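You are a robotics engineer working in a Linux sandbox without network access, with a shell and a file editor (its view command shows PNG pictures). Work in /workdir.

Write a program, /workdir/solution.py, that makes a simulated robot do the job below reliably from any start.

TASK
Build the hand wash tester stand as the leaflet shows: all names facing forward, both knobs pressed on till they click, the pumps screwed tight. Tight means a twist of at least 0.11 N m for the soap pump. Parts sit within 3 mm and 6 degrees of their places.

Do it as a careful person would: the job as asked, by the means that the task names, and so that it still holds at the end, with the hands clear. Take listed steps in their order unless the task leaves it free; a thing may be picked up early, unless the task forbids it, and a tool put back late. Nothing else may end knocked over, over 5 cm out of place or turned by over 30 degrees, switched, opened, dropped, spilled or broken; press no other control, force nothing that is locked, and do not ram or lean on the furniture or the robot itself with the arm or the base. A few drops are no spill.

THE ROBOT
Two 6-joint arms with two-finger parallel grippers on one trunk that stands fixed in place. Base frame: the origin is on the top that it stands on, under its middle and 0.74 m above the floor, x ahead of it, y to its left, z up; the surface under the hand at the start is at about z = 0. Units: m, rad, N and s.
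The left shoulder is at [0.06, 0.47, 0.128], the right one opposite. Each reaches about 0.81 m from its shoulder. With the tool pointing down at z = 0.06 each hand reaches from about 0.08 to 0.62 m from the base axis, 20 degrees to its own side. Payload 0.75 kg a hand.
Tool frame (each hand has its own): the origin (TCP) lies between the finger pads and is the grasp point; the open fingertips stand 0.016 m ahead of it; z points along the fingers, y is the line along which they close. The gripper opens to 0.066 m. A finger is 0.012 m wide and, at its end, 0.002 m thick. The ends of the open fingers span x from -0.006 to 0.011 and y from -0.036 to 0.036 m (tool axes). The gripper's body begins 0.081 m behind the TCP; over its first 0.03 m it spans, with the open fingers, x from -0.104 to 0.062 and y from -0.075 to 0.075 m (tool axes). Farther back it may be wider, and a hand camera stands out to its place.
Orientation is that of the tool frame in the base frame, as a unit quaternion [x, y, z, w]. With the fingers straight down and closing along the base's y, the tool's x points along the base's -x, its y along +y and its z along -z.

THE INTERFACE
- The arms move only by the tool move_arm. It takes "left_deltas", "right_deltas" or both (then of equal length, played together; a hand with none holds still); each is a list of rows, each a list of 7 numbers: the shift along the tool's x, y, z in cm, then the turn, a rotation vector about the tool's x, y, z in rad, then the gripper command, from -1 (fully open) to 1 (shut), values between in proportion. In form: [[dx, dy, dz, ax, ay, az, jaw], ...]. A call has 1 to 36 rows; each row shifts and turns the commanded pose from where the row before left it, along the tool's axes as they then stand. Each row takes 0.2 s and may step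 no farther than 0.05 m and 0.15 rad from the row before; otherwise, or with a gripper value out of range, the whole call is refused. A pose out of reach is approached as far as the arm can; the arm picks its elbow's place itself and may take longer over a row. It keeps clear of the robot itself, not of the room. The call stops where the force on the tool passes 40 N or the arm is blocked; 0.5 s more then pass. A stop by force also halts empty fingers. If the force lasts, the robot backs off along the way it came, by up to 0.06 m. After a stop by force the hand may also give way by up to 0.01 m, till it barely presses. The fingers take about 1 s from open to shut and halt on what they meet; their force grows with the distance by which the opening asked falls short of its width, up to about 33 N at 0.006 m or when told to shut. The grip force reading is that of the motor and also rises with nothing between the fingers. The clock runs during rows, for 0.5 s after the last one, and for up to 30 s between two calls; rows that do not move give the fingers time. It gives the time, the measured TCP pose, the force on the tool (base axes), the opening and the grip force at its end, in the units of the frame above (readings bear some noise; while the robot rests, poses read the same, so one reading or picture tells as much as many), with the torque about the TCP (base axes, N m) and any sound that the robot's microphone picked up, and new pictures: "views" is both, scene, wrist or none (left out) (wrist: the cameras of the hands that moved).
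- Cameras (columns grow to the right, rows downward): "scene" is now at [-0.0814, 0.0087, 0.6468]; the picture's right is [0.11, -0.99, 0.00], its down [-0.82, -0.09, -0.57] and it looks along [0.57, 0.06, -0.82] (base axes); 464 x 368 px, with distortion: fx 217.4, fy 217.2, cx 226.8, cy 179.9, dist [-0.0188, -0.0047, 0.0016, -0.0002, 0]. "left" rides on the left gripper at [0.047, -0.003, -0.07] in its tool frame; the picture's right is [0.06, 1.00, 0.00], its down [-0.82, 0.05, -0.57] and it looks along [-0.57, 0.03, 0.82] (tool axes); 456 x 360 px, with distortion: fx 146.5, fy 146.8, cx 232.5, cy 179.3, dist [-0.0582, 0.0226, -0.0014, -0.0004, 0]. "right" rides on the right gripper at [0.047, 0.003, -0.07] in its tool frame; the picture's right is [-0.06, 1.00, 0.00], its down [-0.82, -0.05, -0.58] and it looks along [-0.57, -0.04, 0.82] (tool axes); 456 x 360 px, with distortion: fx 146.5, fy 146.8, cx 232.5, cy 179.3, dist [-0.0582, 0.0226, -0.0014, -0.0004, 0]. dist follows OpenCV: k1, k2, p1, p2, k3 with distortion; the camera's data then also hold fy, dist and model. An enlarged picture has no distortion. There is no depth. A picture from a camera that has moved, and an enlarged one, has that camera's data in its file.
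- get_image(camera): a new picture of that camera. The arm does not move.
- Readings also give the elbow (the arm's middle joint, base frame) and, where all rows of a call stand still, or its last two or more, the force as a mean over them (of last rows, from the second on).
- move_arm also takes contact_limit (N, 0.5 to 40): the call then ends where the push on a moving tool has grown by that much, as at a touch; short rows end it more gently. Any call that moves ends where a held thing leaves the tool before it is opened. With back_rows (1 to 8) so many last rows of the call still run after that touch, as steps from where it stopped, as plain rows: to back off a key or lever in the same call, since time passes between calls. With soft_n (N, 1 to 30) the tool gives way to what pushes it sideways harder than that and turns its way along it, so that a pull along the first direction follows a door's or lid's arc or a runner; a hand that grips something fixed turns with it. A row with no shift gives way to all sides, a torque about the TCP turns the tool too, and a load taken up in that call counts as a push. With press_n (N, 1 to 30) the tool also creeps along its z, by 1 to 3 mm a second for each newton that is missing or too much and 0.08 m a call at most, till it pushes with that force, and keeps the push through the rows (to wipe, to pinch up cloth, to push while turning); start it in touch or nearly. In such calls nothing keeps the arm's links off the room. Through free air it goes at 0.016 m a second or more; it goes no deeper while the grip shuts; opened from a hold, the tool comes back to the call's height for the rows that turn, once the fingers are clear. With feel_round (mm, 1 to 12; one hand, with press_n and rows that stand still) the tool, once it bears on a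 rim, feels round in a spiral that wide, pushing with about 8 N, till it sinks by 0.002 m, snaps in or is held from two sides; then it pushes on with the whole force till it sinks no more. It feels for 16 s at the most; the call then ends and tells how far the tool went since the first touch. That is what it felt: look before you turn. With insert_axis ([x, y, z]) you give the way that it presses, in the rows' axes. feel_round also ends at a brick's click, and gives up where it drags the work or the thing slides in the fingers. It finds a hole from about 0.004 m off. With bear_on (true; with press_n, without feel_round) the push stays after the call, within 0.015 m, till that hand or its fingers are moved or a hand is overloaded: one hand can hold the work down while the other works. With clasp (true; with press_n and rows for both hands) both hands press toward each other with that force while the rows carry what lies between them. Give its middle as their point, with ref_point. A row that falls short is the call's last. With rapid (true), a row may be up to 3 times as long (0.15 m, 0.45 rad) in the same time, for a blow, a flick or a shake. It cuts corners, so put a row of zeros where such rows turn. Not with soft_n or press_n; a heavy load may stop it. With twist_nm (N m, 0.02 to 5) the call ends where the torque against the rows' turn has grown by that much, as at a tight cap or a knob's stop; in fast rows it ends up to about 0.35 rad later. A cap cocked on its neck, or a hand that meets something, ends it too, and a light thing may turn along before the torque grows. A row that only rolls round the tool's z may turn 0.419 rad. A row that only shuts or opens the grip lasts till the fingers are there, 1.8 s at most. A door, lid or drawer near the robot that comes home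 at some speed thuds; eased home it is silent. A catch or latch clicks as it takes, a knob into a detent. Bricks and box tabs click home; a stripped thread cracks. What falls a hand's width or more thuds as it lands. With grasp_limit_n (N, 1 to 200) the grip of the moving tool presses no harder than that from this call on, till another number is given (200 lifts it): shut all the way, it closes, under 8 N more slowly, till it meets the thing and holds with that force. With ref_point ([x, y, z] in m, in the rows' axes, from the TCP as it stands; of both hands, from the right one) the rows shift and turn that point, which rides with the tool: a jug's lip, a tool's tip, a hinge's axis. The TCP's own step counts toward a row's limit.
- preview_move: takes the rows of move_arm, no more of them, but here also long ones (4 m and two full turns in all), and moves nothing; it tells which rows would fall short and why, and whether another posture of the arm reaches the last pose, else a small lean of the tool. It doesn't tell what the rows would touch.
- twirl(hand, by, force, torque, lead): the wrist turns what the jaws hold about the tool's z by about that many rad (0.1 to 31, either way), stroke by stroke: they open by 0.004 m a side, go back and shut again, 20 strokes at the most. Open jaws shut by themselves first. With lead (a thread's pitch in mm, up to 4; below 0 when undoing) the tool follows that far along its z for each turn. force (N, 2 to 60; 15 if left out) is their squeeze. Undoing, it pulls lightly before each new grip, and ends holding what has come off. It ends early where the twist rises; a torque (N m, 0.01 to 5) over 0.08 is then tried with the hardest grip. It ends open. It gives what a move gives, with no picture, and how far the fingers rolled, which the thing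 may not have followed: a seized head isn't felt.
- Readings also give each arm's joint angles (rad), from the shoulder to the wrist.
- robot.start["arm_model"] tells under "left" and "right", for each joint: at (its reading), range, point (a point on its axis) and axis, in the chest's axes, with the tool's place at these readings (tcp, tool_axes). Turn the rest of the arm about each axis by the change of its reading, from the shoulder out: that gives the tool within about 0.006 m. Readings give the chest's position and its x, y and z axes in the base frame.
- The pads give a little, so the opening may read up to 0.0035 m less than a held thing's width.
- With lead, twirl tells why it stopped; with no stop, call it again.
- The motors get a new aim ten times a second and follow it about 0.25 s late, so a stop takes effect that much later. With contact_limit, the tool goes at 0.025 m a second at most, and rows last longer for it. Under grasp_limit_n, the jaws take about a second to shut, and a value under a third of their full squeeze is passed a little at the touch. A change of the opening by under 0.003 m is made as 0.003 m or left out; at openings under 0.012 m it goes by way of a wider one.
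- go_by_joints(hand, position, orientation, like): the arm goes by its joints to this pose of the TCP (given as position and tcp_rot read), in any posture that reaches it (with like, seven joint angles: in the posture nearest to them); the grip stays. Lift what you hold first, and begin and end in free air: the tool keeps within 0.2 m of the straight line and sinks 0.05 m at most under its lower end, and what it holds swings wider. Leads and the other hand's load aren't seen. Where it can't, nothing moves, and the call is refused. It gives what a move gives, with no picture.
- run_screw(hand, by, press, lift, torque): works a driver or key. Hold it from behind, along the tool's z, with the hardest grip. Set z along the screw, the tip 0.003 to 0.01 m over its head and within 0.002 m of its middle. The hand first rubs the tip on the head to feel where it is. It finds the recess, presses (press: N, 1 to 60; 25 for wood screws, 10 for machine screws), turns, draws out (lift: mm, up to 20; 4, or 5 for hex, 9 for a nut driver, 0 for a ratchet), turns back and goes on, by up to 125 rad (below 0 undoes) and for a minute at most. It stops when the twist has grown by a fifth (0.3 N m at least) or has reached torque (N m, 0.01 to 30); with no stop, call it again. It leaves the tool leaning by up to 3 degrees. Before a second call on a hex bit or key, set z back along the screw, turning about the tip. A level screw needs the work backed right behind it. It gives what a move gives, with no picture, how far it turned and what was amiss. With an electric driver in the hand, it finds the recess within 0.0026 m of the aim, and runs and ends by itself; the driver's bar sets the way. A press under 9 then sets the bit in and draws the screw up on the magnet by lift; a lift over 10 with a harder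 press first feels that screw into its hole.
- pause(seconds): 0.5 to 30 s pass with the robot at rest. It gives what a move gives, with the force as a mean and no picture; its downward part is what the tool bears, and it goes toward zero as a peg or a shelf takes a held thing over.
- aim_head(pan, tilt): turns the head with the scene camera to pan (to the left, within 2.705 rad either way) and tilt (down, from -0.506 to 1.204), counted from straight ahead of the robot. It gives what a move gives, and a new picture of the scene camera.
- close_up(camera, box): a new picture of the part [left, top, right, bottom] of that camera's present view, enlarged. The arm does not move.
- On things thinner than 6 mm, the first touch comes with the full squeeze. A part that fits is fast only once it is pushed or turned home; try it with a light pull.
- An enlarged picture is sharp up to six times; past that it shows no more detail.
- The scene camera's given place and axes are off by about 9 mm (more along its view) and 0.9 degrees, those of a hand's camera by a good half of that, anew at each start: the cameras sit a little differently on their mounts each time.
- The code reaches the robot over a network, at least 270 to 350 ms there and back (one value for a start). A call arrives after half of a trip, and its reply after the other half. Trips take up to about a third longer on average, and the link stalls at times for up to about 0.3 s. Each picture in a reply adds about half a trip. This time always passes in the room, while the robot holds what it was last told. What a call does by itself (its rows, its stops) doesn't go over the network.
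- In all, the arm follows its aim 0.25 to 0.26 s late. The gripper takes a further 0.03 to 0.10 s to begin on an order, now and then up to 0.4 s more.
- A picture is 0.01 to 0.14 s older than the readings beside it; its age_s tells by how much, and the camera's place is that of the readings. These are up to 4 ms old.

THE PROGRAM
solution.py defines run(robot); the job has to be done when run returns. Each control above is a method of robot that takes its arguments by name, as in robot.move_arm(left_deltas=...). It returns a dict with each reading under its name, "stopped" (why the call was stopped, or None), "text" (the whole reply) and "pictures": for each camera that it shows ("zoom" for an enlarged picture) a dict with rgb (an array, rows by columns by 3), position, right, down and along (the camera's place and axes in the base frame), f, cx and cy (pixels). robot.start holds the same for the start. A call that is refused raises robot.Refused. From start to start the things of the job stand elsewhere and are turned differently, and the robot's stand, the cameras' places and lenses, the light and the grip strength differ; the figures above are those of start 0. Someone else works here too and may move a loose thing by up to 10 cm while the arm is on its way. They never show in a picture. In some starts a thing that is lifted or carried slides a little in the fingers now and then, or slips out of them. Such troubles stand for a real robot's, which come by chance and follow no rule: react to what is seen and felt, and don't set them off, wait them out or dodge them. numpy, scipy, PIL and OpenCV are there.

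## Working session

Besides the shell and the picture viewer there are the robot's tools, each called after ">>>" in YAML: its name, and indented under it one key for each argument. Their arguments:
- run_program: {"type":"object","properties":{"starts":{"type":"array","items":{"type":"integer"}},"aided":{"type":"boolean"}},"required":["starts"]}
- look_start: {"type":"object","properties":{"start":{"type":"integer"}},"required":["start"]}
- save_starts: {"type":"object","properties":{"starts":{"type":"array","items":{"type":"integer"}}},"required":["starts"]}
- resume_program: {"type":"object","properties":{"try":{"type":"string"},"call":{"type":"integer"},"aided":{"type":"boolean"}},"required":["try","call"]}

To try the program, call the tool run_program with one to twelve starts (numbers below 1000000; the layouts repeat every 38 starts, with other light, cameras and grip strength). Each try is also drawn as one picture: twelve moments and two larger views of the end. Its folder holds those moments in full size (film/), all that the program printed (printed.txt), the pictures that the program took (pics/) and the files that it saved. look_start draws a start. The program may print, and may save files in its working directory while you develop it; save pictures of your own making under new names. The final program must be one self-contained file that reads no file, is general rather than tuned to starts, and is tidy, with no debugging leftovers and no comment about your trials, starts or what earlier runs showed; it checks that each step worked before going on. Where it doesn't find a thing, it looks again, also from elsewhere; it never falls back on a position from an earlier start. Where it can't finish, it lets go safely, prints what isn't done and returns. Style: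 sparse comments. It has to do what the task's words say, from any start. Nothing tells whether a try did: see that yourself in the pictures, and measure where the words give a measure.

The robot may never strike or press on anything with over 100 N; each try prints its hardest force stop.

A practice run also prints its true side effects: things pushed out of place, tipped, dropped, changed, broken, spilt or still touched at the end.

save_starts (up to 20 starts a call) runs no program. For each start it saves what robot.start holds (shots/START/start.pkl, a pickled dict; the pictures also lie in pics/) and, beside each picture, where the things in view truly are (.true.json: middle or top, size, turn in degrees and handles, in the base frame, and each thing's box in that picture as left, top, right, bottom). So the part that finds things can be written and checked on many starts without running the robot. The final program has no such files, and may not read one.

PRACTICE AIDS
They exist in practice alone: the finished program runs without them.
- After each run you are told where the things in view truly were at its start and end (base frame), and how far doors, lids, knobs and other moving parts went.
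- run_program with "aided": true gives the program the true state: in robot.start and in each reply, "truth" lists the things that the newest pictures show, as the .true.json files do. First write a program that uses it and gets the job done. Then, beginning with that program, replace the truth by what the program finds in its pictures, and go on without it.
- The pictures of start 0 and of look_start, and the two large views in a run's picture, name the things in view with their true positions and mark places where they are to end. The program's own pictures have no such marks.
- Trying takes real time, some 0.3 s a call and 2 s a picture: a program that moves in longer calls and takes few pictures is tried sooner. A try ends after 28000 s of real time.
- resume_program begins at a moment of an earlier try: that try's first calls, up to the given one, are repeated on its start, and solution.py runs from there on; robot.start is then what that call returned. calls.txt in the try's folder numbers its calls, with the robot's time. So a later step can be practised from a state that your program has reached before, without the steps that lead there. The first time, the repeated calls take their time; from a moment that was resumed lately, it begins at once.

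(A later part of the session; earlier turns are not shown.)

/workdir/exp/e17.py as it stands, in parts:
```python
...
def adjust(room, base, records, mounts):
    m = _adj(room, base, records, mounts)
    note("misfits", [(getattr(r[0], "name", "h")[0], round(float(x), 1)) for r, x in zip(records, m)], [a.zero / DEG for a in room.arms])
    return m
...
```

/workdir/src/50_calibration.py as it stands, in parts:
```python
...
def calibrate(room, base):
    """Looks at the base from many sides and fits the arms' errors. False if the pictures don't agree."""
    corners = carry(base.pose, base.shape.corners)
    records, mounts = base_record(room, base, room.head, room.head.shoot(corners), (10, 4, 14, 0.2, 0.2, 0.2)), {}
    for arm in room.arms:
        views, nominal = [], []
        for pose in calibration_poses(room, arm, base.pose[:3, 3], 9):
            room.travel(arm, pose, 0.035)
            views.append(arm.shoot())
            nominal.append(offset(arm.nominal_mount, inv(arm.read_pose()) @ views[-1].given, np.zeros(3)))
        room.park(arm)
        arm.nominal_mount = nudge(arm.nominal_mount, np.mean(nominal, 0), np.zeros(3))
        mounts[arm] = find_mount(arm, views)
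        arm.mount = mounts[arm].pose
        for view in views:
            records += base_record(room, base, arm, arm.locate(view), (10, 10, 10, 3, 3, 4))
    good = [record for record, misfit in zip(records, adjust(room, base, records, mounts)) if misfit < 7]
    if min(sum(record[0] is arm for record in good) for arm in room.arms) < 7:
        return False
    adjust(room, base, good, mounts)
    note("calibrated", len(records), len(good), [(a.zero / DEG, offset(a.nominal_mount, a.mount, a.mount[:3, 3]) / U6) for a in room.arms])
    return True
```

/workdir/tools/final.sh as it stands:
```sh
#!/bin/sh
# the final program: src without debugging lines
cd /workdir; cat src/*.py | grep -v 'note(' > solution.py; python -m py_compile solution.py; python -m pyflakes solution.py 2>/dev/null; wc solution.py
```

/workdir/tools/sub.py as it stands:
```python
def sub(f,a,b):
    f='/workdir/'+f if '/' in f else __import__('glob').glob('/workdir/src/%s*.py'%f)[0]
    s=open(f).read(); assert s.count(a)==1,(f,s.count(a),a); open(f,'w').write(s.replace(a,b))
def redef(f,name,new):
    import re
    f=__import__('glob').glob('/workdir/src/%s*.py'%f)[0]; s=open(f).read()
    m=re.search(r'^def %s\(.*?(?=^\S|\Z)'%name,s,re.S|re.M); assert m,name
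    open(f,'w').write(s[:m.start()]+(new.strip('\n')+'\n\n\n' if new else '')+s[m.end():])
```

>>> run_program:
  starts: [442,307,360]
  aided: true

```text
start 442: the program ran to its end; ended at 133 s after 48 calls; force stops 0; side effects: none; picture: runs/049_start442/film.png
truly, at the start (base frame, m): tester base middle [0.248, -0.012, 0.048], turned 80.0 degrees; pink tester bottle middle [0.178, 0.295, 0.047], turned -154.0 degrees; pink scent tile middle [0.353, 0.138, 0.015], turned -97.0 degrees; yellow tester bottle middle [0.288, 0.234, 0.047], turned -95.0 degrees; yellow scent tile middle [0.388, 0.36, 0.015], turned 28.0 degrees; green tester bottle middle [0.538, 0.346, 0.047], turned 2.0 degrees; green scent tile middle [0.491, 0.275, 0.015], turned 42.0 degrees; purple tester bottle middle [0.194, 0.201, 0.047], turned -151.0 degrees; purple scent tile middle [0.458, 0.325, 0.015], turned -164.0 degrees; locking bar middle [0.463, 0.026, 0.015], turned -87.0 degrees; soap pump middle [0.275, -0.245, 0.019], turned 107.0 degrees; soap pump middle [0.255, -0.333, 0.019], turned 74.0 degrees; soap pump middle [0.386, -0.33, 0.019], turned 19.0 degrees; soap pump middle [0.113, -0.163, 0.019], turned -53.0 degrees; locking knob middle [0.362, -0.078, 0.009], turned -81.0 degrees; locking knob middle [0.358, -0.122, 0.009], turned 76.0 degrees
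truly, at the end (base frame, m): tester base middle [0.248, -0.012, 0.048], turned 80.0 degrees; pink tester bottle middle [0.178, 0.295, 0.047], turned -154.0 degrees; pink scent tile middle [0.353, 0.138, 0.015], turned -97.0 degrees; yellow tester bottle middle [0.288, 0.234, 0.047], turned -95.0 degrees; yellow scent tile middle [0.388, 0.36, 0.015], turned 28.0 degrees; green tester bottle middle [0.538, 0.346, 0.047], turned 2.0 degrees; green scent tile middle [0.491, 0.275, 0.015], turned 42.0 degrees; purple tester bottle middle [0.194, 0.201, 0.047], turned -151.0 degrees; purple scent tile middle [0.458, 0.325, 0.015], turned -164.0 degrees; locking bar middle [0.463, 0.026, 0.015], turned -87.0 degrees; soap pump middle [0.275, -0.245, 0.019], turned 107.0 degrees; soap pump middle [0.255, -0.333, 0.019], turned 74.0 degrees; soap pump middle [0.386, -0.33, 0.019], turned 19.0 degrees; soap pump middle [0.113, -0.163, 0.019], turned -53.0 degrees; locking knob middle [0.362, -0.078, 0.009], turned -81.0 degrees; locking knob middle [0.358, -0.122, 0.009], turned 76.0 degrees

start 307: the program ran to its end; ended at 128 s after 48 calls; force stops 0; side effects: none; picture: runs/049_start307/film.png
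truly, at the start (base frame, m): tester base middle [0.325, 0.008, 0.048], turned -95.0 degrees; pink tester bottle middle [0.15, 0.099, 0.047], turned -78.0 degrees; pink scent tile middle [0.469, 0.32, 0.015], turned 16.0 degrees; yellow tester bottle middle [0.427, 0.207, 0.047], turned 176.0 degrees; yellow scent tile middle [0.552, 0.34, 0.015], turned 78.0 degrees; green tester bottle middle [0.125, 0.201, 0.047], turned 75.0 degrees; green scent tile middle [0.312, 0.195, 0.015], turned 179.0 degrees; purple tester bottle middle [0.25, 0.411, 0.047], turned 8.0 degrees; purple scent tile middle [0.334, 0.395, 0.015], turned -50.0 degrees; locking bar middle [0.457, -0.012, 0.015], turned -83.0 degrees; soap pump middle [0.258, -0.365, 0.019], turned 52.0 degrees; soap pump middle [0.193, -0.302, 0.019], turned -83.0 degrees; soap pump middle [0.195, -0.024, 0.019], turned 142.0 degrees; soap pump middle [0.455, -0.365, 0.019], turned 13.0 degrees; locking knob middle [0.275, -0.178, 0.009], turned -59.0 degrees; locking knob middle [0.221, -0.17, 0.009], turned 21.0 degrees
truly, at the end (base frame, m): tester base middle [0.325, 0.008, 0.048], turned -95.0 degrees; pink tester bottle middle [0.15, 0.099, 0.047], turned -78.0 degrees; pink scent tile middle [0.469, 0.32, 0.015], turned 16.0 degrees; yellow tester bottle middle [0.427, 0.207, 0.047], turned 176.0 degrees; yellow scent tile middle [0.552, 0.34, 0.015], turned 78.0 degrees; green tester bottle middle [0.125, 0.201, 0.047], turned 75.0 degrees; green scent tile middle [0.312, 0.195, 0.015], turned 179.0 degrees; purple tester bottle middle [0.25, 0.411, 0.047], turned 8.0 degrees; purple scent tile middle [0.334, 0.395, 0.015], turned -50.0 degrees; locking bar middle [0.457, -0.012, 0.015],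 turned -83.0 degrees; soap pump middle [0.258, -0.365, 0.019], turned 52.0 degrees; soap pump middle [0.193, -0.302, 0.019], turned -83.0 degrees; soap pump middle [0.195, -0.024, 0.019], turned 142.0 degrees; soap pump middle [0.455, -0.365, 0.019], turned 13.0 degrees; locking knob middle [0.275, -0.178, 0.009], turned -59.0 degrees; locking knob middle [0.221, -0.17, 0.009], turned 21.0 degrees

start 360: the program ran to its end; ended at 242 s after 92 calls; force stops 0; side effects: none; picture: runs/049_start360/film.png
truly, at the start (base frame, m): tester base middle [0.303, 0.045, 0.048], turned -90.0 degrees; pink tester bottle middle [0.302, 0.338, 0.047], turned 56.0 degrees; pink scent tile middle [0.489, 0.02, 0.015], turned -92.0 degrees; yellow tester bottle middle [0.522, 0.396, 0.047], turned -105.0 degrees; yellow scent tile middle [0.226, 0.42, 0.015], turned 30.0 degrees; green tester bottle middle [0.159, 0.244, 0.047], turned -168.0 degrees; green scent tile middle [0.386, 0.34, 0.015], turned 53.0 degrees; purple tester bottle middle [0.151, 0.141, 0.047], turned -38.0 degrees; purple scent tile middle [0.255, 0.256, 0.015], turned -48.0 degrees; locking bar middle [0.419, 0.097, 0.015], turned -98.0 degrees; soap pump middle [0.312, -0.339, 0.019], turned -169.0 degrees; soap pump middle [0.55, -0.263, 0.019], turned 158.0 degrees; soap pump middle [0.166, -0.137, 0.019], turned -117.0 degrees; soap pump middle [0.174, 0.026, 0.019], turned 126.0 degrees; locking knob middle [0.364, -0.348, 0.009], turned -176.0 degrees; locking knob middle [0.183, -0.254, 0.009], turned -19.0 degrees
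truly, at the end (base frame, m): tester base middle [0.303, 0.045, 0.048], turned -90.0 degrees; pink tester bottle middle [0.302, 0.338, 0.047], turned 56.0 degrees; pink scent tile middle [0.489, 0.02, 0.015], turned -92.0 degrees; yellow tester bottle middle [0.522, 0.396, 0.047], turned -105.0 degrees; yellow scent tile middle [0.226, 0.42, 0.015], turned 30.0 degrees; green tester bottle middle [0.159, 0.244, 0.047], turned -168.0 degrees; green scent tile middle [0.386, 0.34, 0.015], turned 53.0 degrees; purple tester bottle middle [0.151, 0.141, 0.047], turned -38.0 degrees; purple scent tile middle [0.255, 0.256, 0.015], turned -48.0 degrees; locking bar middle [0.419, 0.097, 0.015], turned -98.0 degrees; soap pump middle [0.312, -0.339, 0.019], turned -169.0 degrees; soap pump middle [0.55, -0.263, 0.019], turned 158.0 degrees; soap pump middle [0.166, -0.137, 0.019], turned -117.0 degrees; soap pump middle [0.174, 0.026, 0.019], turned 126.0 degrees; locking knob middle [0.364, -0.348, 0.009], turned -176.0 degrees; locking knob middle [0.183, -0.254, 0.009], turned -19.0 degrees
the hands' pictures of the base don't agree
```

```bash
cd /workdir && cp bak/final_048.py solution.py; for s in 442 307 360; do echo == $s; grep -E "record|misfits|base|calibrated" runs/049_start$s/debug.txt | cut -c1-330; done
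```

```text
== 442
[6 10s]#1 base 0.808 328 [-0.28  1.99 -0.46 -0.01 -0.07 -0.52] [0.86 0.4  1.19 0.37 0.37 0.25]
[6 10s]#2 base 0.506 204 [-3.58  1.75 -0.11  0.03 -0.   -0.48] [0.93 0.44 1.19 0.37 0.38 0.29]
[6 10s]#3 base 0.57 229 [ 0.29  5.22 -0.1   0.01 -0.02 -0.42] [0.96 0.52 1.19 0.39 0.38 0.32]
[6 10s]#4 base 0.345 139 [-3.27  4.69 -0.03  0.    0.01 -0.36] [1.12 0.58 1.19 0.39 0.39 0.36]
[6 10s]#5 base 0.808 328 [ -7.85 -45.99  -0.36  -0.15  -0.02   7.88] [0.86 0.4  1.19 0.37 0.37 0.25]
[6 10s]#6 base 0.81 329 [-6.19 53.24 -0.61  0.13 -0.06 -8.92] [0.86 0.4  1.19 0.37 0.37 0.25]
[6 10s]#7 base 0.347 140 [-5.13  0.57 -0.04 -0.01  0.02 -0.57] [0.91 0.62 1.19 0.39 0.39 0.39]
[6 10s]#8 base 0.324 131 [ 0.75 -7.61 -0.05 -0.03 -0.01  1.07] [1.13 0.71 1.19 0.39 0.39 0.44]
[7 10s]#9 base 0.973 395 [-0.44  0.57 -2.13 -0.2  -0.38 -0.12] [0.75 0.19 1.15 0.23 0.22 0.12]
[8 10s]#10 record scene 0.975 396 [ 7.54 -2.09  9.08  0.18  0.89  0.02]
[28 73s]#11 record left 0.935 375 [ 9.5   8.65  1.66 -0.73  1.02 -1.84]
[28 73s]#12 record left 1.0 386 [ 5.03  1.9   3.   -0.94  0.11 -1.53]
[28 73s]#13 record left 0.903 307 [15.52  4.66 -2.34  2.36  0.89 -0.03]
[28 73s]#14 record left 0.864 291 [19.81  4.57  1.95  2.62  2.49 -0.04]
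[28 73s]#15 record left 0.995 379 [15.27  8.17  1.64  1.32  1.88 -1.27]
[28 73s]#16 record left 0.988 401 [10.83  8.55  0.65 -0.28  1.19 -1.93]
[28 73s]#17 record left 0.984 360 [ 7.92  2.04 -0.43 -0.93  0.92 -1.81]
[28 73s]#18 record left 1.0 388 [15.5   4.97 -0.95  2.37  1.39 -0.42]
[28 73s]#19 record left 0.873 330 [17.    4.09 -1.62  2.62  0.81  0.25]
[47 126s]#20 record right 0.959 350 [17.19 -6.72  1.53 -0.54  4.14  0.45]
[47 126s]#21 record right 0.936 379 [ 26.61 -13.48  -3.5   -1.54   3.66  -1.19]
[47 126s]#22 record right 0.857 342 [23.18 -1.55 -1.33  2.66  4.24  0.59]
[47 126s]#23 record right 0.737 277 [ -1.46 -18.21   8.2    1.54  -0.6    0.38]
[47 126s]#24 record right 1.0 386 [17.97 -8.46  4.96  0.32  4.58 -0.07]
[47 126s]#25 record right 0.882 320 [18.24 -8.91  5.05 -1.19  4.1  -0.15]
[47 126s]#26 record right 0.879 343 [ 23.71 -14.    -1.03  -1.45   3.04  -1.68]
[47 126s]#27 record right 0.944 370 [25.65 -4.03  1.37  1.33  4.77  1.4 ]
[47 126s]#28 record right 0.982 385 [22.2  -6.9  -1.7   1.58  4.62  0.38]
[47 126s] misfits [('s', 0.5), ('l', 2.6), ('l', 2.6), ('l', 2.5), ('l', 2.2), ('l', 2.4), ('l', 3.4), ('l', 3.0), ('l', 1.7), ('l', 3.0), ('r', 4.3), ('r', 6.6), ('r', 7.3), ('r', 3.9), ('r', 1.0), ('r', 4.6), ('r', 6.9), ('r', 5.6)] [array([ 0.57, -0.01, -0.14, -0.43,  2.42,  2.49]), array([-1.31, -0.49,  0.16,  2.7 ,  2.12,  
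[47 126s] misfits [('s', 0.5), ('l', 2.4), ('l', 2.3), ('l', 2.3), ('l', 2.0), ('l', 2.2), ('l', 3.4), ('l', 2.7), ('l', 1.6), ('l', 2.6), ('r', 4.8), ('r', 5.9), ('r', 4.2), ('r', 1.0), ('r', 4.7), ('r', 7.3), ('r', 4.9)] [array([ 0.62, -0.04, -0.14, -0.43,  2.41,  2.44]), array([-1.38, -0.52,  0.13,  2.72,  2.13, -0.07])]
[47 126s] calibrated 18 17 [(array([ 0.62, -0.04, -0.14, -0.43,  2.41,  2.44]), array([-0.13,  0.79, -1.28,  0.19,  0.03, -0.44])), (array([-1.38, -0.52,  0.13,  2.72,  2.13, -0.07]), array([-1.23,  0.76,  2.27,  0.37, -0.18,  0.12]))]
== 307
[6 10s]#1 base 0.856 346 [ 1.31 -2.17 -0.41 -0.13 -0.06  0.31] [0.84 0.41 1.19 0.37 0.37 0.31]
[6 10s]#2 base 0.531 215 [ 4.23 -1.5  -0.88 -0.06 -0.14  0.25] [0.89 0.48 1.19 0.38 0.38 0.34]
[6 10s]#3 base 0.613 247 [-0.06  6.99 -0.24 -0.03 -0.03  0.34] [0.86 0.51 1.19 0.39 0.38 0.37]
[6 10s]#4 base 0.443 178 [ 3.23 24.4   0.76  0.03  0.09 -3.44] [0.94 0.46 1.19 0.39 0.39 0.49]
[6 10s]#5 base 0.449 182 [  0.47 -32.88   0.74  -0.15   0.09   4.32] [0.94 0.46 1.19 0.38 0.39 0.47]
[6 10s]#6 base 0.857 348 [-0.24 58.05 -0.46  0.06 -0.05 -7.99] [0.84 0.41 1.19 0.37 0.37 0.31]
[6 10s]#7 base 0.453 183 [-4.79 -4.74 -0.49 -0.04 -0.06  0.21] [0.99 0.73 1.19 0.39 0.39 0.5 ]
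[6 10s]#8 base 0.856 346 [ -8.87 -63.82  -0.24  -0.31  -0.01   8.62] [0.84 0.41 1.19 0.37 0.37 0.31]
[7 10s]#9 base 0.983 396 [-0.61  3.2  -1.53 -0.7  -0.2  -0.49] [0.74 0.18 1.15 0.23 0.18 0.15]
[8 10s]#10 record scene 0.99 400 [  2.44 -15.7    4.15   1.19   0.32   0.33]
[27 70s]#11 record left 0.982 386 [ -1.54 -12.82  -3.45   2.05  -0.57  -0.3 ]
[27 70s]#12 record left 0.977 382 [ -1.28 -11.65  -1.63   1.78  -1.73   0.63]
[27 70s]#13 record left 0.989 367 [ -0.15 -13.05  -1.04   0.92  -2.25  -0.26]
[27 70s]#14 record left 0.944 353 [ -5.62 -11.74  -6.84   1.52  -1.27  -0.7 ]
[27 70s]#15 record left 1.0 382 [  3.46 -14.62   2.75   0.54  -1.67   0.53]
[27 70s]#16 record left 0.937 371 [ 23.32 -17.54  12.89   2.46   2.41   0.71]
[27 70s]#17 record left 0.81 299 [ -0.   -11.37  -3.7    2.05   0.25  -0.65]
[27 70s]#18 record left 0.895 350 [  0.7  -11.53   0.16   2.05  -1.32   0.43]
[27 70s]#19 record left 0.992 391 [ -1.93 -13.81  -0.94   0.9   -2.48  -0.28]
[47 122s]#20 record right 0.99 383 [  0.53 -18.81  -3.25   2.05   4.77  -1.72]
[47 122s]#21 record right 0.992 360 [  1.75 -12.41   1.86   3.65   2.97  -0.72]
[47 122s]#22 record right 0.917 364 [ -1.66 -13.14   6.04   4.55   1.43  -2.16]
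[47 122s]#23 record right 0.897 322 [  7.95 -14.49   5.97   4.12   1.03  -4.23]
[47 122s]#24 record right 0.918 335 [  1.59 -13.6    4.29   4.66   2.84  -3.09]
[47 122s]#25 record right 0.847 338 [-2.91 -9.83 14.98  3.51  0.11 -1.41]
[47 122s]#26 record right 0.901 364 [ -5.53 -15.88   0.23   1.55   4.75  -1.12]
[47 122s]#27 record right 0.969 373 [ -6.83 -11.84   2.26   3.66   1.95  -0.65]
[47 122s]#28 record right 0.978 392 [  7.09 -15.98   9.99   4.36   1.65  -3.64]
[47 122s] misfits [('s', 0.3), ('l', 1.8), ('l', 2.2), ('l', 1.4), ('l', 5.8), ('l', 2.2), ('l', 15.5), ('l', 3.1), ('l', 1.6), ('l', 3.1), ('r', 3.7), ('r', 1.5), ('r', 3.5), ('r', 2.5), ('r', 2.5), ('r', 5.9), ('r', 4.1), ('r', 4.3), ('r', 1.5)] [array([-0.08, -0.11,  0.25,  2.02,  0.19, -0.02]), array([-0.93, -0.25, -0.05,  4
[47 122s] misfits [('s', 0.4), ('l', 1.6), ('l', 1.9), ('l', 1.3), ('l', 4.6), ('l', 3.5), ('l', 3.3), ('l', 1.9), ('l', 2.7), ('r', 3.5), ('r', 1.5), ('r', 3.4), ('r', 2.5), ('r', 2.5), ('r', 5.8), ('r', 3.9), ('r', 4.1), ('r', 1.4)] [array([-0.08, -0.1 ,  0.24,  2.03,  0.16,  0.01]), array([-0.93, -0.24, -0.05,  4.15, -1.9 ,  
[47 122s] calibrated 19 18 [(array([-0.08, -0.1 ,  0.24,  2.03,  0.16,  0.01]), array([ 1.65, -0.36,  0.19,  0.09, -0.22, -0.44])), (array([-0.93, -0.24, -0.05,  4.15, -1.9 ,  1.56]), array([-3.62,  4.67,  2.84, -0.49,  0.24, -0.13]))]
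== 360
[6 10s]#1 base 0.936 378 [ 1.4  -2.68 -0.71  0.   -0.11  0.4 ] [0.82 0.38 1.19 0.36 0.35 0.27]
[6 10s]#2 base 0.637 258 [ 4.33 -3.08 -0.62  0.01 -0.11  0.48] [0.87 0.44 1.19 0.37 0.37 0.31]
[6 10s]#3 base 0.457 185 [-5.98 -2.21 -0.11  0.    0.01  0.32] [0.88 0.41 1.19 0.38 0.39 0.4 ]
[6 10s]#4 base 0.463 187 [ 1.55 -6.1  -0.23 -0.03 -0.05  0.47] [0.95 0.84 1.19 0.39 0.38 0.47]
[6 10s]#5 base 0.481 195 [ 1.47  1.21 -0.62 -0.   -0.1   0.24] [0.93 0.53 1.19 0.39 0.38 0.44]
[6 10s]#6 base 0.938 379 [  3.13 -61.3   -0.59  -0.17  -0.09   8.78] [0.82 0.38 1.19 0.36 0.35 0.27]
[6 10s]#7 base 0.467 189 [ 15.48 -58.51   0.54  -0.19   0.02   8.41] [0.89 0.41 1.19 0.38 0.39 0.42]
[6 10s]#8 base 0.941 380 [-18.11  57.96  -0.84   0.16  -0.05  -7.97] [0.82 0.38 1.19 0.36 0.35 0.27]
[7 10s]#9 base 0.965 389 [-0.65  1.75 -2.4  -0.23 -0.41 -0.23] [0.74 0.16 1.15 0.21 0.18 0.13]
[8 10s]#10 record scene 0.965 389 [10.54 -1.91  0.19  0.15  0.69  0.04]
[27 67s]#11 record left 0.613 242 [-30.64   7.9   36.31   2.37 -11.5   -2.28]
[27 67s]#12 record left 0.817 330 [ 5.72 -5.83 -0.53  0.22 -1.82 -1.77]
[27 67s]#13 record left 0.992 396 [ 6.35 -6.57 -0.66  1.22 -1.58 -1.81]
[27 67s]#14 record left 0.968 359 [21.8  -6.06  5.68  1.43  1.24 -2.43]
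[27 67s]#15 record left 0.997 369 [ 9.81 -4.31 -0.32  0.8  -1.56 -2.27]
[27 67s]#16 record left 0.669 261 [11.97 -5.82 18.46  1.39 -3.78 -3.12]
[27 67s]#17 record left 0.982 390 [ 7.75 -7.29  1.92  1.23 -2.15 -2.41]
[27 67s]#18 record left 0.997 377 [ 8.67 -8.2   1.61  1.   -0.85 -2.21]
[27 67s]#19 record left 0.992 393 [ 7.34 -9.07  2.74  1.51 -1.85 -2.12]
[46 117s]#20 record right 0.995 396 [ 3.08  1.45  4.68  0.09 -5.03  4.07]
[46 117s]#21 record right 0.749 289 [ 7.94  5.33 -5.42 -2.39 -4.14  2.76]
[46 117s]#22 record right 0.978 350 [12.05  0.4   4.57 -2.16 -5.45  3.95]
[46 117s]#23 record right 1.0 331 [ 9.25  2.15  0.06 -0.47 -4.31  3.34]
[46 117s]#24 record right 0.982 385 [ 8.25 -0.78 -0.7  -1.02 -4.38  4.9 ]
[46 117s]#25 record right 0.98 392 [ 2.3  -0.68  4.74  0.07 -4.22  5.49]
[46 117s]#26 record right 1.0 347 [ 3.67 -0.35  4.5  -0.23 -3.23  3.82]
[46 117s]#27 record right 0.995 372 [ 1.36  3.24 -5.83 -1.24 -4.95  2.95]
[46 117s]#28 record right 0.997 389 [ 2.81  2.14 -1.52 -2.16 -5.85  4.05]
[46 117s] misfits [('s', 0.2), ('l', 2.1), ('l', 1.7), ('l', 12.3), ('l', 1.9), ('l', 1.9), ('l', 1.6), ('l', 1.7), ('r', 3.4), ('r', 2.6), ('r', 1.5), ('r', 3.5), ('r', 1.7), ('r', 3.1), ('r', 4.7), ('r', 2.6)] [array([-0.58, -0.01, -0.05,  1.26,  0.1 ,  1.98]), array([ 1.79,  0.1 , -0.1 , -3.76, -1.43, -2.56])]
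[50 124s]#29 base 0.94 379 [ 2.11 -0.05 -0.07  0.02 -0.01  0.23] [0.8  0.38 1.19 0.36 0.35 0.27]
[50 124s]#30 base 0.64 260 [ 4.96 -0.6  -0.35  0.03 -0.07  0.33] [0.85 0.44 1.19 0.37 0.37 0.3 ]
[50 124s]#31 base 0.454 184 [-5.23  0.13  0.07  0.01  0.03  0.18] [0.86 0.41 1.19 0.38 0.39 0.4 ]
[50 124s]#32 base 0.465 188 [ 2.3  -3.46  0.11 -0.02  0.    0.31] [0.93 0.84 1.19 0.39 0.38 0.46]
[50 124s]#33 base 0.475 192 [  0.04 -23.49  -0.41  -0.08  -0.06   4.12] [0.91 0.53 1.19 0.39 0.38 0.44]
[50 124s]#34 base 0.945 381 [-2.68 56.87  0.04  0.18  0.02 -8.14] [0.8  0.38 1.19 0.36 0.35 0.27]
[50 124s]#35 base 0.945 381 [  0.55 -57.57   0.04  -0.14   0.02   8.61] [0.8  0.38 1.19 0.36 0.35 0.27]
[50 124s]#36 base 0.462 187 [ 13.03 -55.14   0.6   -0.18   0.04   8.28] [0.87 0.41 1.19 0.38 0.39 0.41]
[51 124s]#37 base 0.965 389 [-0.58  1.38  0.42 -0.22  0.04 -0.19] [0.72 0.17 1.15 0.21 0.18 0.13]
[52 124s]#38 record scene 0.965 389 [-0.59 -0.95 -0.57  0.07 -0.06  0.02]
[72 186s]#39 record left 0.891 352 [-1.01  1.06  0.34 -0.15 -0.3   0.07]
[72 186s]#40 record left 1.0 369 [-0.05 -1.7   0.6   0.35 -0.11 -0.04]
[72 186s]#41 record left 1.0 361 [ 1.32 -2.6   1.15  0.41  0.25 -0.  ]
[72 186s]#42 record left 0.958 365 [-2.15 -1.76 -2.35 -0.13 -0.64 -0.12]
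[72 186s]#43 record left 0.903 362 [-2.18  0.3  -0.78 -0.11 -0.31 -0.2 ]
[72 186s]#44 record left 0.964 348 [-1.84 -0.93  0.75  0.21 -0.34 -0.07]
[72 186s]#45 record left 0.823 320 [-1.99  0.21 -0.18 -0.03 -0.2  -0.  ]
[72 186s]#46 record left 0.886 358 [-0.08 -1.1   0.79  0.23 -0.03 -0.13]
[72 186s]#47 record left 0.99 382 [ 0.36 -2.72  1.24  0.54  0.06  0.07]
[91 236s]#48 record right 0.99 379 [-0.12 -0.13 -0.61  0.02 -0.02  0.03]
[91 236s]#49 record right 0.983 395 [-0.81  0.13 -0.64  0.06 -0.04 -0.06]
[91 236s]#50 record right 0.894 354 [-3.52 -0.97  0.66  0.16 -0.74 -0.02]
[91 236s]#51 record right 0.896 329 [-10.37  -0.12   9.3   -0.81  -3.13   0.08]
[91 236s]#52 record right 0.948 385 [-0.2   0.07 -1.4   0.08 -0.16  0.05]
[91 236s]#53 record right 0.998 405 [ 1.32  0.42  0.83 -0.03  0.22 -0.01]
[91 236s]#54 record right 0.994 350 [ 3.04 -0.27  1.64  0.13  0.65 -0.02]
[91 236s]#55 record right 0.995 393 [-3.38  0.47 -1.69 -0.03 -0.69 -0.19]
[91 236s]#56 record right 0.812 325 [-3.65 -0.39 -0.74  0.05 -0.53 -0.12]
[91 236s] misfits [('s', 0.2), ('l', 2.3), ('l', 1.8), ('l', 3.4), ('l', 3.3), ('l', 1.4), ('l', 1.8), ('l', 1.8), ('l', 1.3), ('l', 2.7), ('r', 1.0), ('r', 1.3), ('r', 3.8), ('r', 14.3), ('r', 2.5), ('r', 2.3), ('r', 5.1), ('r', 3.2), ('r', 3.9)] [array([-0.53, -0.04, -0.04,  1.3 ,  0.14,  2.07]), array([ 1.79,  0.1 , -0.11, -3
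[91 236s] misfits [('s', 0.2), ('l', 2.4), ('l', 1.7), ('l', 3.4), ('l', 3.4), ('l', 1.4), ('l', 1.7), ('l', 1.8), ('l', 1.2), ('l', 2.7), ('r', 1.0), ('r', 1.1), ('r', 3.6), ('r', 2.6), ('r', 2.4), ('r', 4.9), ('r', 3.0), ('r', 3.4)] [array([-0.56, -0.05, -0.04,  1.3 ,  0.14,  2.05]), array([ 1.82,  0.08, -0.1 , -3.81, -1.51, -
[91 236s] calibrated 19 18 [(array([-0.56, -0.05, -0.04,  1.3 ,  0.14,  2.05]), array([ 0.64, -0.3 ,  2.12,  0.1 ,  0.03, -0.22])), (array([ 1.82,  0.08, -0.1 , -3.81, -1.51, -2.56]), array([-6.72,  0.77,  3.97,  0.16, -0.01, -0.12]))]
```

```bash
cd /workdir && python - <<'E'
exec(open('/workdir/tools/sub.py').read())
sub('50','''    good = [record for record, misfit in zip(records, adjust(room, base, records, mounts)) if misfit < 7]
''','''    misfits = adjust(room, base, records, mounts)
    good = [record for record, misfit in zip(records, misfits) if misfit < 7 + base.failures]
''')
E
cat src/30_arm.py src/40_room.py
```

```text
# ---------------------------------------------------------------- arms

UPPER, FORE, HAND = np.array([0.06, 0, 0.3]), 0.3, 0.1998
JOINT_LOW = np.array([-2.0, -1.2, 0.4, -2.9, 0.25, -2.97])
JOINT_HIGH = np.array([2.0, 1.17, 2.85, 2.9, 2.12, 2.97])
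FRICTION = np.array([6.3, 11, 8.5, 2, 2.5, 6.5]) * 1e-3
YIELD = np.array([4.5, 4, 4, 10, 9, 15]) * 1e-3
OPEN = 0.066
PADS = 0.003 * X


def beads(a, b, r0, r1, n):
    return np.column_stack([np.linspace(a, b, n), np.linspace(r0, r1, n)]) * MM


FINGER_BALLS = np.vstack([beads((x0, 1, 15), (x1, 4.5, 3), 1.5, 4, 4) for x0, x1 in ((0, -2), (8, 8))]
                         + [beads((x0, 6.5, -4), (x1, 17, -52), 5.5, 15, 6) for x0, x1 in ((-3, -15), (8, 16))])
HAND_BALLS = np.vstack([beads((x, -58, -94), (x, 58, -94), 17, 17, 8) for x in (-12, 12)]
                       + [beads((-19, y, -86), (19, y, -86), 8, 8, 3) for y in (-69, 69)]
                       + [beads((55, 0, -85), (40, 0, -88), 20, 16, 2), beads((0, 0, -120), (0, 0, -200), 40, 48, 3),
                          beads((-50, 0, -128), (-105, 0, -122), 30, 38, 3)])
UPPER_BALLS = np.vstack([beads((0, 0, 150), (0, 0, 300), 24, 24, 4), beads((60, 0, 300), (60, 0, 300), 55, 55, 1)])
FORE_BALLS = beads((0, 0, 60), (0, 0, 250), 38, 42, 4)


def place_balls(M, balls):
    centres = carry(M, balls[:, :3])
    return np.concatenate([centres, np.broadcast_to(balls[:, 3:], centres.shape[:-1] + (1,))], -1)


def hand_balls(opening):
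    finger = FINGER_BALLS + [0, opening / 2, 0, 0]
    return np.vstack([finger, finger * [1, -1, 1, 1], HAND_BALLS])


class Link:
    """The connection to the robot: its latest readings, and how many clicks it has heard that no pop has undone."""

    def __init__(self, robot):
        self.robot, self.state, self.clicks = robot, robot.start, 0

    def call(self, name, **arguments):
        try:
            reply = getattr(self.robot, name)(**arguments)
        except self.robot.Refused as refusal:
            raise Failed(f"{name} was refused: {refusal}")
        if "left_position" in reply:
            self.state = reply
        sounds = " ".join(line for line in reply["text"].splitlines() if "heard" in line)
        self.clicks += ("snap" in sounds or "click" in sounds) - ("pop" in sounds)
        return reply


class Camera:
    def __init__(self, link, name):
        self.link, self.name = link, name
        self.wide = View(link.robot.start["pictures"][name])
        self.error = np.eye(4)

    def eye(self):
        return self.wide.given @ self.error

    def locate(self, view):
        view.pose = view.given @ self.error
        return view

    def shoot(self, points=None, margin=8):
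        """A picture, enlarged so that it just holds the given points."""
        if points is None:
            return self.locate(View(self.link.call("get_image", camera=self.name)["pictures"][self.name]))
        size = self.wide.size
        local = carry(inv(self.eye()), points)
        uv = np.clip(local[:, :2] / np.maximum(local[:, 2:], 0.005) * self.wide.focal + self.wide.centre, 0, size)
        low, high = uv.min(0) - margin, uv.max(0) + margin
        half = size * np.clip(max((high - low) / size), 1 / 6, 0.98) / 2
        middle = np.clip((low + high) / 2, half, size - half)
        box = np.round([*(middle - half), *(middle + half)]).astype(int).tolist()
        return self.locate(View(self.link.call("close_up", camera=self.name, box=box)["pictures"]["zoom"]))


class Arm(Camera):
    """One arm and its camera. Joint angles and poses are the true ones, as far as calibration knows them."""

    def __init__(self, link, name):
        super().__init__(link, name)
        self.side = 1 if name == "left" else -1
        self.shoulder = np.array([0.06, 0.47 * self.side, 0.128])
        self.zero = np.zeros(6)
        self.mount = self.nominal_mount = inv(self.read_pose()) @ self.wide.given
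        self.aim = None
        self.jaw = OPEN
        self.bias = np.zeros(6)
        self.held = self.grasp = self.origin = None

    def reading(self, key):
        return self.link.state[f"{self.name}_{key}"]

    def read_pose(self):
        return frame(Rotation.from_quat(self.reading("tcp_rot")).as_matrix(), self.reading("position"))

    @property
    def q(self):
        return self.solve(self.read_pose()) + self.zero

    @property
    def pose(self):
        return self.tool(self.q)

    @property
    def opening(self):
        return self.reading("grip_width")

    def links(self, q):
        q = np.moveaxis(q, -1, 0)
        upper = shift(self.shoulder) @ spin(Z, q[0]) @ spin(Y, q[1])
        fore = upper @ shift(UPPER) @ spin(Y, q[2])
        return upper, fore, fore @ shift(FORE * Z) @ spin(Z, q[3]) @ spin(Y, q[4]) @ spin(Z, q[5]) @ shift(HAND * Z)

    def tool(self, q):
        return self.links(q)[2]

    def solve(self, M):
        wrist = M[..., :3, 3] - HAND * M[..., :3, 2] - self.shoulder
        a, crank, d = norm(UPPER), np.arctan2(UPPER[0], UPPER[2]), norm(wrist, axis=-1)
        lean = between(wrist, Z) - np.arccos(np.clip((a * a + d * d - FORE ** 2) / (2 * a * d), -1, 1))
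        bend = np.pi - np.arccos(np.clip((a * a + FORE ** 2 - d * d) / (2 * a * FORE), -1, 1))
        N = spin(Y, -lean - bend) @ spin(Z, -heading(wrist)) @ M
        return np.stack([heading(wrist), lean - crank, bend + crank, np.arctan2(N[..., 1, 2], N[..., 0, 2]),
                         np.arccos(np.clip(N[..., 2, 2], -1, 1)), np.arctan2(N[..., 2, 1], -N[..., 2, 0])], -1)

    @staticmethod
    def leeway(q):
        return np.minimum(q - JOINT_LOW, JOINT_HIGH - q).min(-1)

    def balls(self, q, opening):
        upper, fore, tool = self.links(q)
        return np.concatenate([place_balls(tool, hand_balls(opening)), place_balls(upper, UPPER_BALLS),
                               place_balls(fore, FORE_BALLS)], -2)

    def sag(self, q):
        """How far the weight of the arm turns the shoulder and the elbow past their commands."""
        upper, fore, tool = self.links(q)
        masses = [(0.8, carry(upper, [0.02, 0, 0.2])), (0.73, carry(fore, 0.185 * Z)), (0.66, carry(tool, -0.1 * Z))]
        sag = np.zeros(6)
        for joint, link in ((1, upper), (2, fore)):
            moment = sum(np.cross(at - link[:3, 3], -9.81 * mass * Z) for mass, at in masses[joint - 1:])
            sag[joint] = 0.003 * moment @ link[:3, 1]
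        return sag

    def eye(self):
        return self.pose @ self.mount

    def locate(self, view):
        view.q = self.solve(view.given @ inv(self.nominal_mount)) + self.zero
        view.tool = self.tool(view.q)
        view.pose = view.tool @ self.mount
        view.fingers = [(solid, inv(self.mount) @ shift(side * self.opening / 2 * Y))
                        for side, finger in FINGERS.items() for solid in finger.solids]
        return view

    def take_over(self):
        """Commands the present pose anew, so that the commanded pose is known."""
        self.aim = self.tool(self.q - self.zero - self.sag(self.q))
        self.link.call("go_by_joints", hand=self.name, position=self.aim[:3, 3].tolist(),
                       orientation=Rotation.from_matrix(self.aim[:3, :3]).as_quat().tolist(),
                       like=self.reading("joint angles"))

    def send(self, aims, **options):
        """Plays commanded poses. A stop is a failure, unless the hand is pressing."""
        rows, last = [], self.aim
        for aim in aims:
            step = inv(last) @ aim
            n = int(max(norm(step[:3, 3]) / 0.049, norm(rotvec(step[:3, :3])) / 0.149)) + 1
            for i in range(n):
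                part = rotvec(step[:3, :3]) / n
                move = turn(-i * part) @ step[:3, 3] / n
                last = last @ frame(turn(part), move)
                rows.append(([*np.round([*move * 100, *part], 7).tolist(), float(1 - 2 * self.jaw / OPEN)], last))
        for first in range(0, len(rows), 36):
            chunk = rows[first:first + 36]
            reply = self.link.call("move_arm", **{f"{self.name}_deltas": [row for row, _ in chunk]}, **options)
            self.aim = chunk[-1][1]
            if reply["stopped"]:
                self.aim = self.read_pose()
                if "press_n" not in options:
                    raise Failed(reply["stopped"])
                break
        return reply

    def command(self, q):
        return q - self.zero - self.sag(q) + self.bias

    def follow(self, path, dwell=1, **options):
        """Moves through joint angles, leading each joint by its sag and its friction."""
        last, aims, way = self.q, [], np.zeros(6)
        for q in path:
            way = np.clip(way + (q - last) / 0.002, -1, 1)
            aims.append(self.tool(self.command(q) + way * FRICTION))
            last = q
        return self.send(aims + aims[-1:] * dwell + [self.tool(self.command(last))], **options)

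    def straight(self, start, goal, step):
        """Joint angles along a straight way of the tool."""
        twist = offset(start, goal, start[:3, 3])
        n = int(max(norm(twist[:3]) / step, norm(twist[3:]) / 0.1)) + 1
        path = self.solve(nudge(start, np.outer(np.arange(1, n + 1) / n, twist), start[:3, 3]))
        jump = np.abs(np.diff(np.vstack([self.solve(start), path]), axis=0)).max()
        if self.leeway(path).min() < min(self.leeway(self.solve(start)), 0) - 0.06 or jump > 1:
            raise Failed(f"the {self.name} hand can't go straight there")
        return path

    def glide(self, *goals, step=0.012, start=None, **options):
        stops = [self.pose if start is None else start, *goals]
        return self.follow(np.vstack([self.straight(a, b, step) for a, b in zip(stops, goals)]), **options)

    def learn(self, goal):
        """Takes up what the last free move missed its goal by, unless the robot cut that move short."""
        if "out of reach" not in self.link.state["text"]:
            self.bias = np.clip(self.bias + 0.8 * (self.solve(goal) - self.q), -0.02, 0.02)

    def press(self, force, angles=(0, 0, 0), axis=Z, **options):
        """Pushes straight down while the tool turns through the angles, then lets the push go."""
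        reply = self.send(self.aim @ spin(axis, angles), press_n=force, insert_axis=(-self.pose[2, :3]).tolist(), **options)
        self.take_over()
        return reply

    def lean(self, force):
        """Brings the force on the resting tool to this vector, by leading each joint as far as it will yield."""
        jacobian = (self.tool(self.q + 1e-4 * np.eye(6))[:, :3, 3] - self.pose[:3, 3]) / 1e-4
        lead = YIELD * (jacobian @ (self.reading("contact_force") - force))
        self.send(self.tool(self.solve(self.aim) + np.outer([0.25, 0.5, 0.75, 1], lead)))

    def grip(self, opening, **options):
        self.jaw = np.clip(opening, 0, OPEN)
        return self.send([self.aim] * 3, **options)


# ---------------------------------------------------------------- keeping clear

WALL_Y, WALL_X, CRUISE = 0.572, 0.745, 0.12
FIXTURES = [  # the robot's own foot, trunk, head and shoulders, and the space beside the work area
    Shape(9).drum(52, 0, 45).solids[0],
    block((-0.03, -0.03, 0), (0.03, 0.03, 0.8)),
    block((-0.16, -0.07, 0.55), (0.03, 0.07, 0.8)),
    *[Shape(9).drum(118, 0, 80, at=(60, y)).solids[0] for y in (-470, 470)],
    block((0.17, -1.0, 0), (0.52, -0.462, 0.05)),
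    block((0.5, -1.0, 0), (0.75, -0.6, 0.3)),
]
UNSEEN = [block((0, -0.45, 0), (0.7, 0.5, 0.11)),  # kept out of till the table has been surveyed
          Solid([(x, y, z) for y in (-0.3, 0.33) for x, z in ((0.49, 0), (0.64, 0.28), (0.75, 0.28), (0.75, 0))])]
TABLE = np.array([(0.02, -0.47), (0.68, 0.52)])


def clearance(balls, obstacles, cap=0.05, floor=True):
    """The least gap, for each set of balls, to the table, the walls and the obstacles."""
    centres, radii = balls[..., :3], balls[..., 3]
    gaps = np.minimum(WALL_Y - centres[..., 1], WALL_X - centres[..., 0])
    gaps = np.minimum((np.minimum(gaps, centres[..., 2] + 0.003) if floor else gaps) - radii, cap)
    for solid, pose in obstacles:
        corners = carry(pose, solid.corners)
        low, high = corners.min(0), corners.max(0)
        near = centres[..., 2] < high[2] + radii + cap
        for axis in (0, 1):
            near &= np.abs(centres[..., axis] - (low[axis] + high[axis]) / 2) < (high[axis] - low[axis]) / 2 + radii + cap
        if near.any():
            gaps[near] = np.minimum(gaps[near], solid.gap(carry(inv(pose), centres[near])) - radii[near])
    return gaps.min(-1)


def ramp(arm, a, b, pace=1.0):
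    """Evenly spaced joint angles from a to b, one for each row of a move."""
    probe = arm.tool(np.linspace(a, b, 9))
    length = norm(np.diff(probe[:, :3, 3], axis=0), axis=1).max() * 8
    angle = norm(rotvec((inv(probe[:-1]) @ probe[1:])[:, :3, :3]), axis=1).max() * 8
    n = int(max(length / 0.04, angle / 0.135, np.abs(b - a).max() / 0.18) / pace) + 1
    return np.linspace(a, b, n + 1)[1:]


class Room:
    """The robot, the things on its table, and free ways between them."""

    def __init__(self, robot):
        self.link = Link(robot)
        self.head = Camera(self.link, "scene")
        self.arms = [Arm(self.link, "left"), Arm(self.link, "right")]
        self.things, self.unseen = make_things(), UNSEEN
        self.base, self.picture, self.ready = self.things[0], None, False

    def all(self, kind):
        return [thing for thing in self.things if thing.kind is kind]

    def other(self, arm):
        return self.arms[arm is self.arms[0]]

    @property
    def bearer(self):
        return next((arm for arm in self.arms if arm.held), None)

    def put_base(self, pose):
        self.base.pose = pose
        for thing in self.things:
            if thing.placed:
                thing.pose = None if pose is None else pose @ thing.seat

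    def screens(self, *ignored):
        return [(solid, thing.pose) for thing in self.things if thing.pose is not None and thing not in ignored
                for solid in thing.shape.solids]

    def obstacles(self, *ignored):
        return [(solid, np.eye(4)) for solid in FIXTURES + self.unseen] + self.screens(*ignored)

    @staticmethod
    def moving_balls(arm, path):
        balls = arm.balls(path, max(arm.opening, arm.jaw))
        if arm.held:
            balls = np.concatenate([balls, place_balls(arm.tool(path) @ arm.grasp, arm.held.kind.balls)], -2)
        return balls

    def transit_gap(self, arm, path):
        balls, other = self.moving_balls(arm, path), self.other(arm)
        theirs = other.balls(other.q, other.opening)[::2]
        apart = norm(balls[:, ::2, None, :3] - theirs[:, :3], axis=-1) - balls[:, ::2, None, 3] - theirs[:, 3]
        return np.minimum(clearance(balls, self.obstacles(arm.held)), apart.min((1, 2)) - 0.02)

    def route(self, arm, goal, margin):
        start = arm.q
        ends = np.minimum(self.transit_gap(arm, np.array([start, goal])) - 0.003, margin)

        def free(a, b):
            path = ramp(arm, a, b, 0.35)
            along = [np.abs(path - end).max(1) for end in (start, goal)]
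            needed = np.minimum(np.minimum(ends[0] + 0.04 * along[0], ends[1] + 0.04 * along[1]), margin)
            return np.all(self.transit_gap(arm, path) >= needed) and tilt(path) < tilt(np.array([start, goal])) + 0.45

        def load_axis(q):
            return (arm.tool(q) @ arm.grasp)[..., :3, 2] if arm.held and arm.held.kind is BOTTLE else Z

        def tilt(path):
            return between(load_axis(path), Z).max()

        def righted(q):
            tool = arm.tool(q)
            return arm.solve(frame(turn(np.cross(load_axis(q), Z)) @ tool[:3, :3], tool[:3, 3]))

        def raised(q):
            lifts = [shift(h * Z + back * unit(arm.shoulder - arm.tool(q)[:3, 3]) * [1, 1, 0])
                     for h, back in ((0.04, 0), (0.08, 0.01), (0.13, 0.04), (0.18, 0.08))]
            ups = arm.solve(np.array(lifts) @ arm.tool(q))
            return [up for up in ups if arm.leeway(up) > 0 and np.abs(up - q).max() < 1.5 and free(q, up)]

        def detour(q):
            height = self.moving_balls(arm, q)[:, 2].min()
            return height + 3 * far * max(CRUISE - height, 0)

        far = norm((arm.tool(start) - arm.tool(goal))[:2, 3]) > 0.06
        firsts, lasts = [start] + raised(start), [goal] + raised(goal)
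        for first, last in sorted(itertools.product(firsts, lasts), key=lambda pair: sum(map(detour, pair))):
            if free(first, last):
                return [first, last, goal]
        rng = np.random.default_rng(0)
        for width in np.linspace(0.1, 0.8, 250):
            first, last = firsts[rng.integers(len(firsts))], lasts[rng.integers(len(lasts))]
            via = righted(first + (last - first) * rng.uniform(0, 1, 6) + rng.normal(0, width, 6) * [0.5, 0.5, 0.7, 1, 1, 1])
            if arm.leeway(via) > 0 and free(first, via) and free(via, last):
                return [first, via, last, goal]
        raise Failed(f"no free way for the {arm.name} arm")

    def travel(self, arm, pose, margin=0.02):
        stops = [arm.q] + self.route(arm, arm.solve(pose), margin)
        path = np.vstack([ramp(arm, a, b) for a, b in zip(stops, stops[1:]) if (a != b).any()] + stops[-1:])[:-1]
        if len(path) > 2:
            path = np.vstack([path[:-1], path[-1] + np.outer([0.4, 0.1, 0], path[-2] - path[-1])])
        arm.follow(path)

    def park(self, *arms):
        for arm in arms or self.arms:
            attitudes = spin(Z, circle(12)) @ frame(arm.origin[:3, :3]) if arm.held else spin(Y, [np.pi])
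            q = arm.solve(shift((0.36, 0.43 * arm.side, 0.29)) @ attitudes)
            ease = np.minimum(np.minimum(arm.leeway(q), 10 * self.transit_gap(arm, q)), 0.3)
            goal = q[np.argmax(ease - 0.03 * np.abs(q - arm.q).max(1))]
            if np.abs(arm.q - goal).max() > 0.15:
                self.travel(arm, arm.tool(goal))
```

```bash
cd /workdir && tools/final.sh && python tools/unused.py; cp solution.py bak/final_050.py; rm -rf bak/src_050; cp -r src bak/src_050; diff bak/final_048.py solution.py
```

```text
  2362  14034 111931 solution.py
unused names {'_'}
undefined set() unused imports set()
attrs never read set()
long Counter({120: 20})
1217c1217,1218
<     good = [record for record, misfit in zip(records, adjust(room, base, records, mounts)) if misfit < 7]
---
>     misfits = adjust(room, base, records, mounts)
>     good = [record for record, misfit in zip(records, misfits) if misfit < 7 + base.failures]
```

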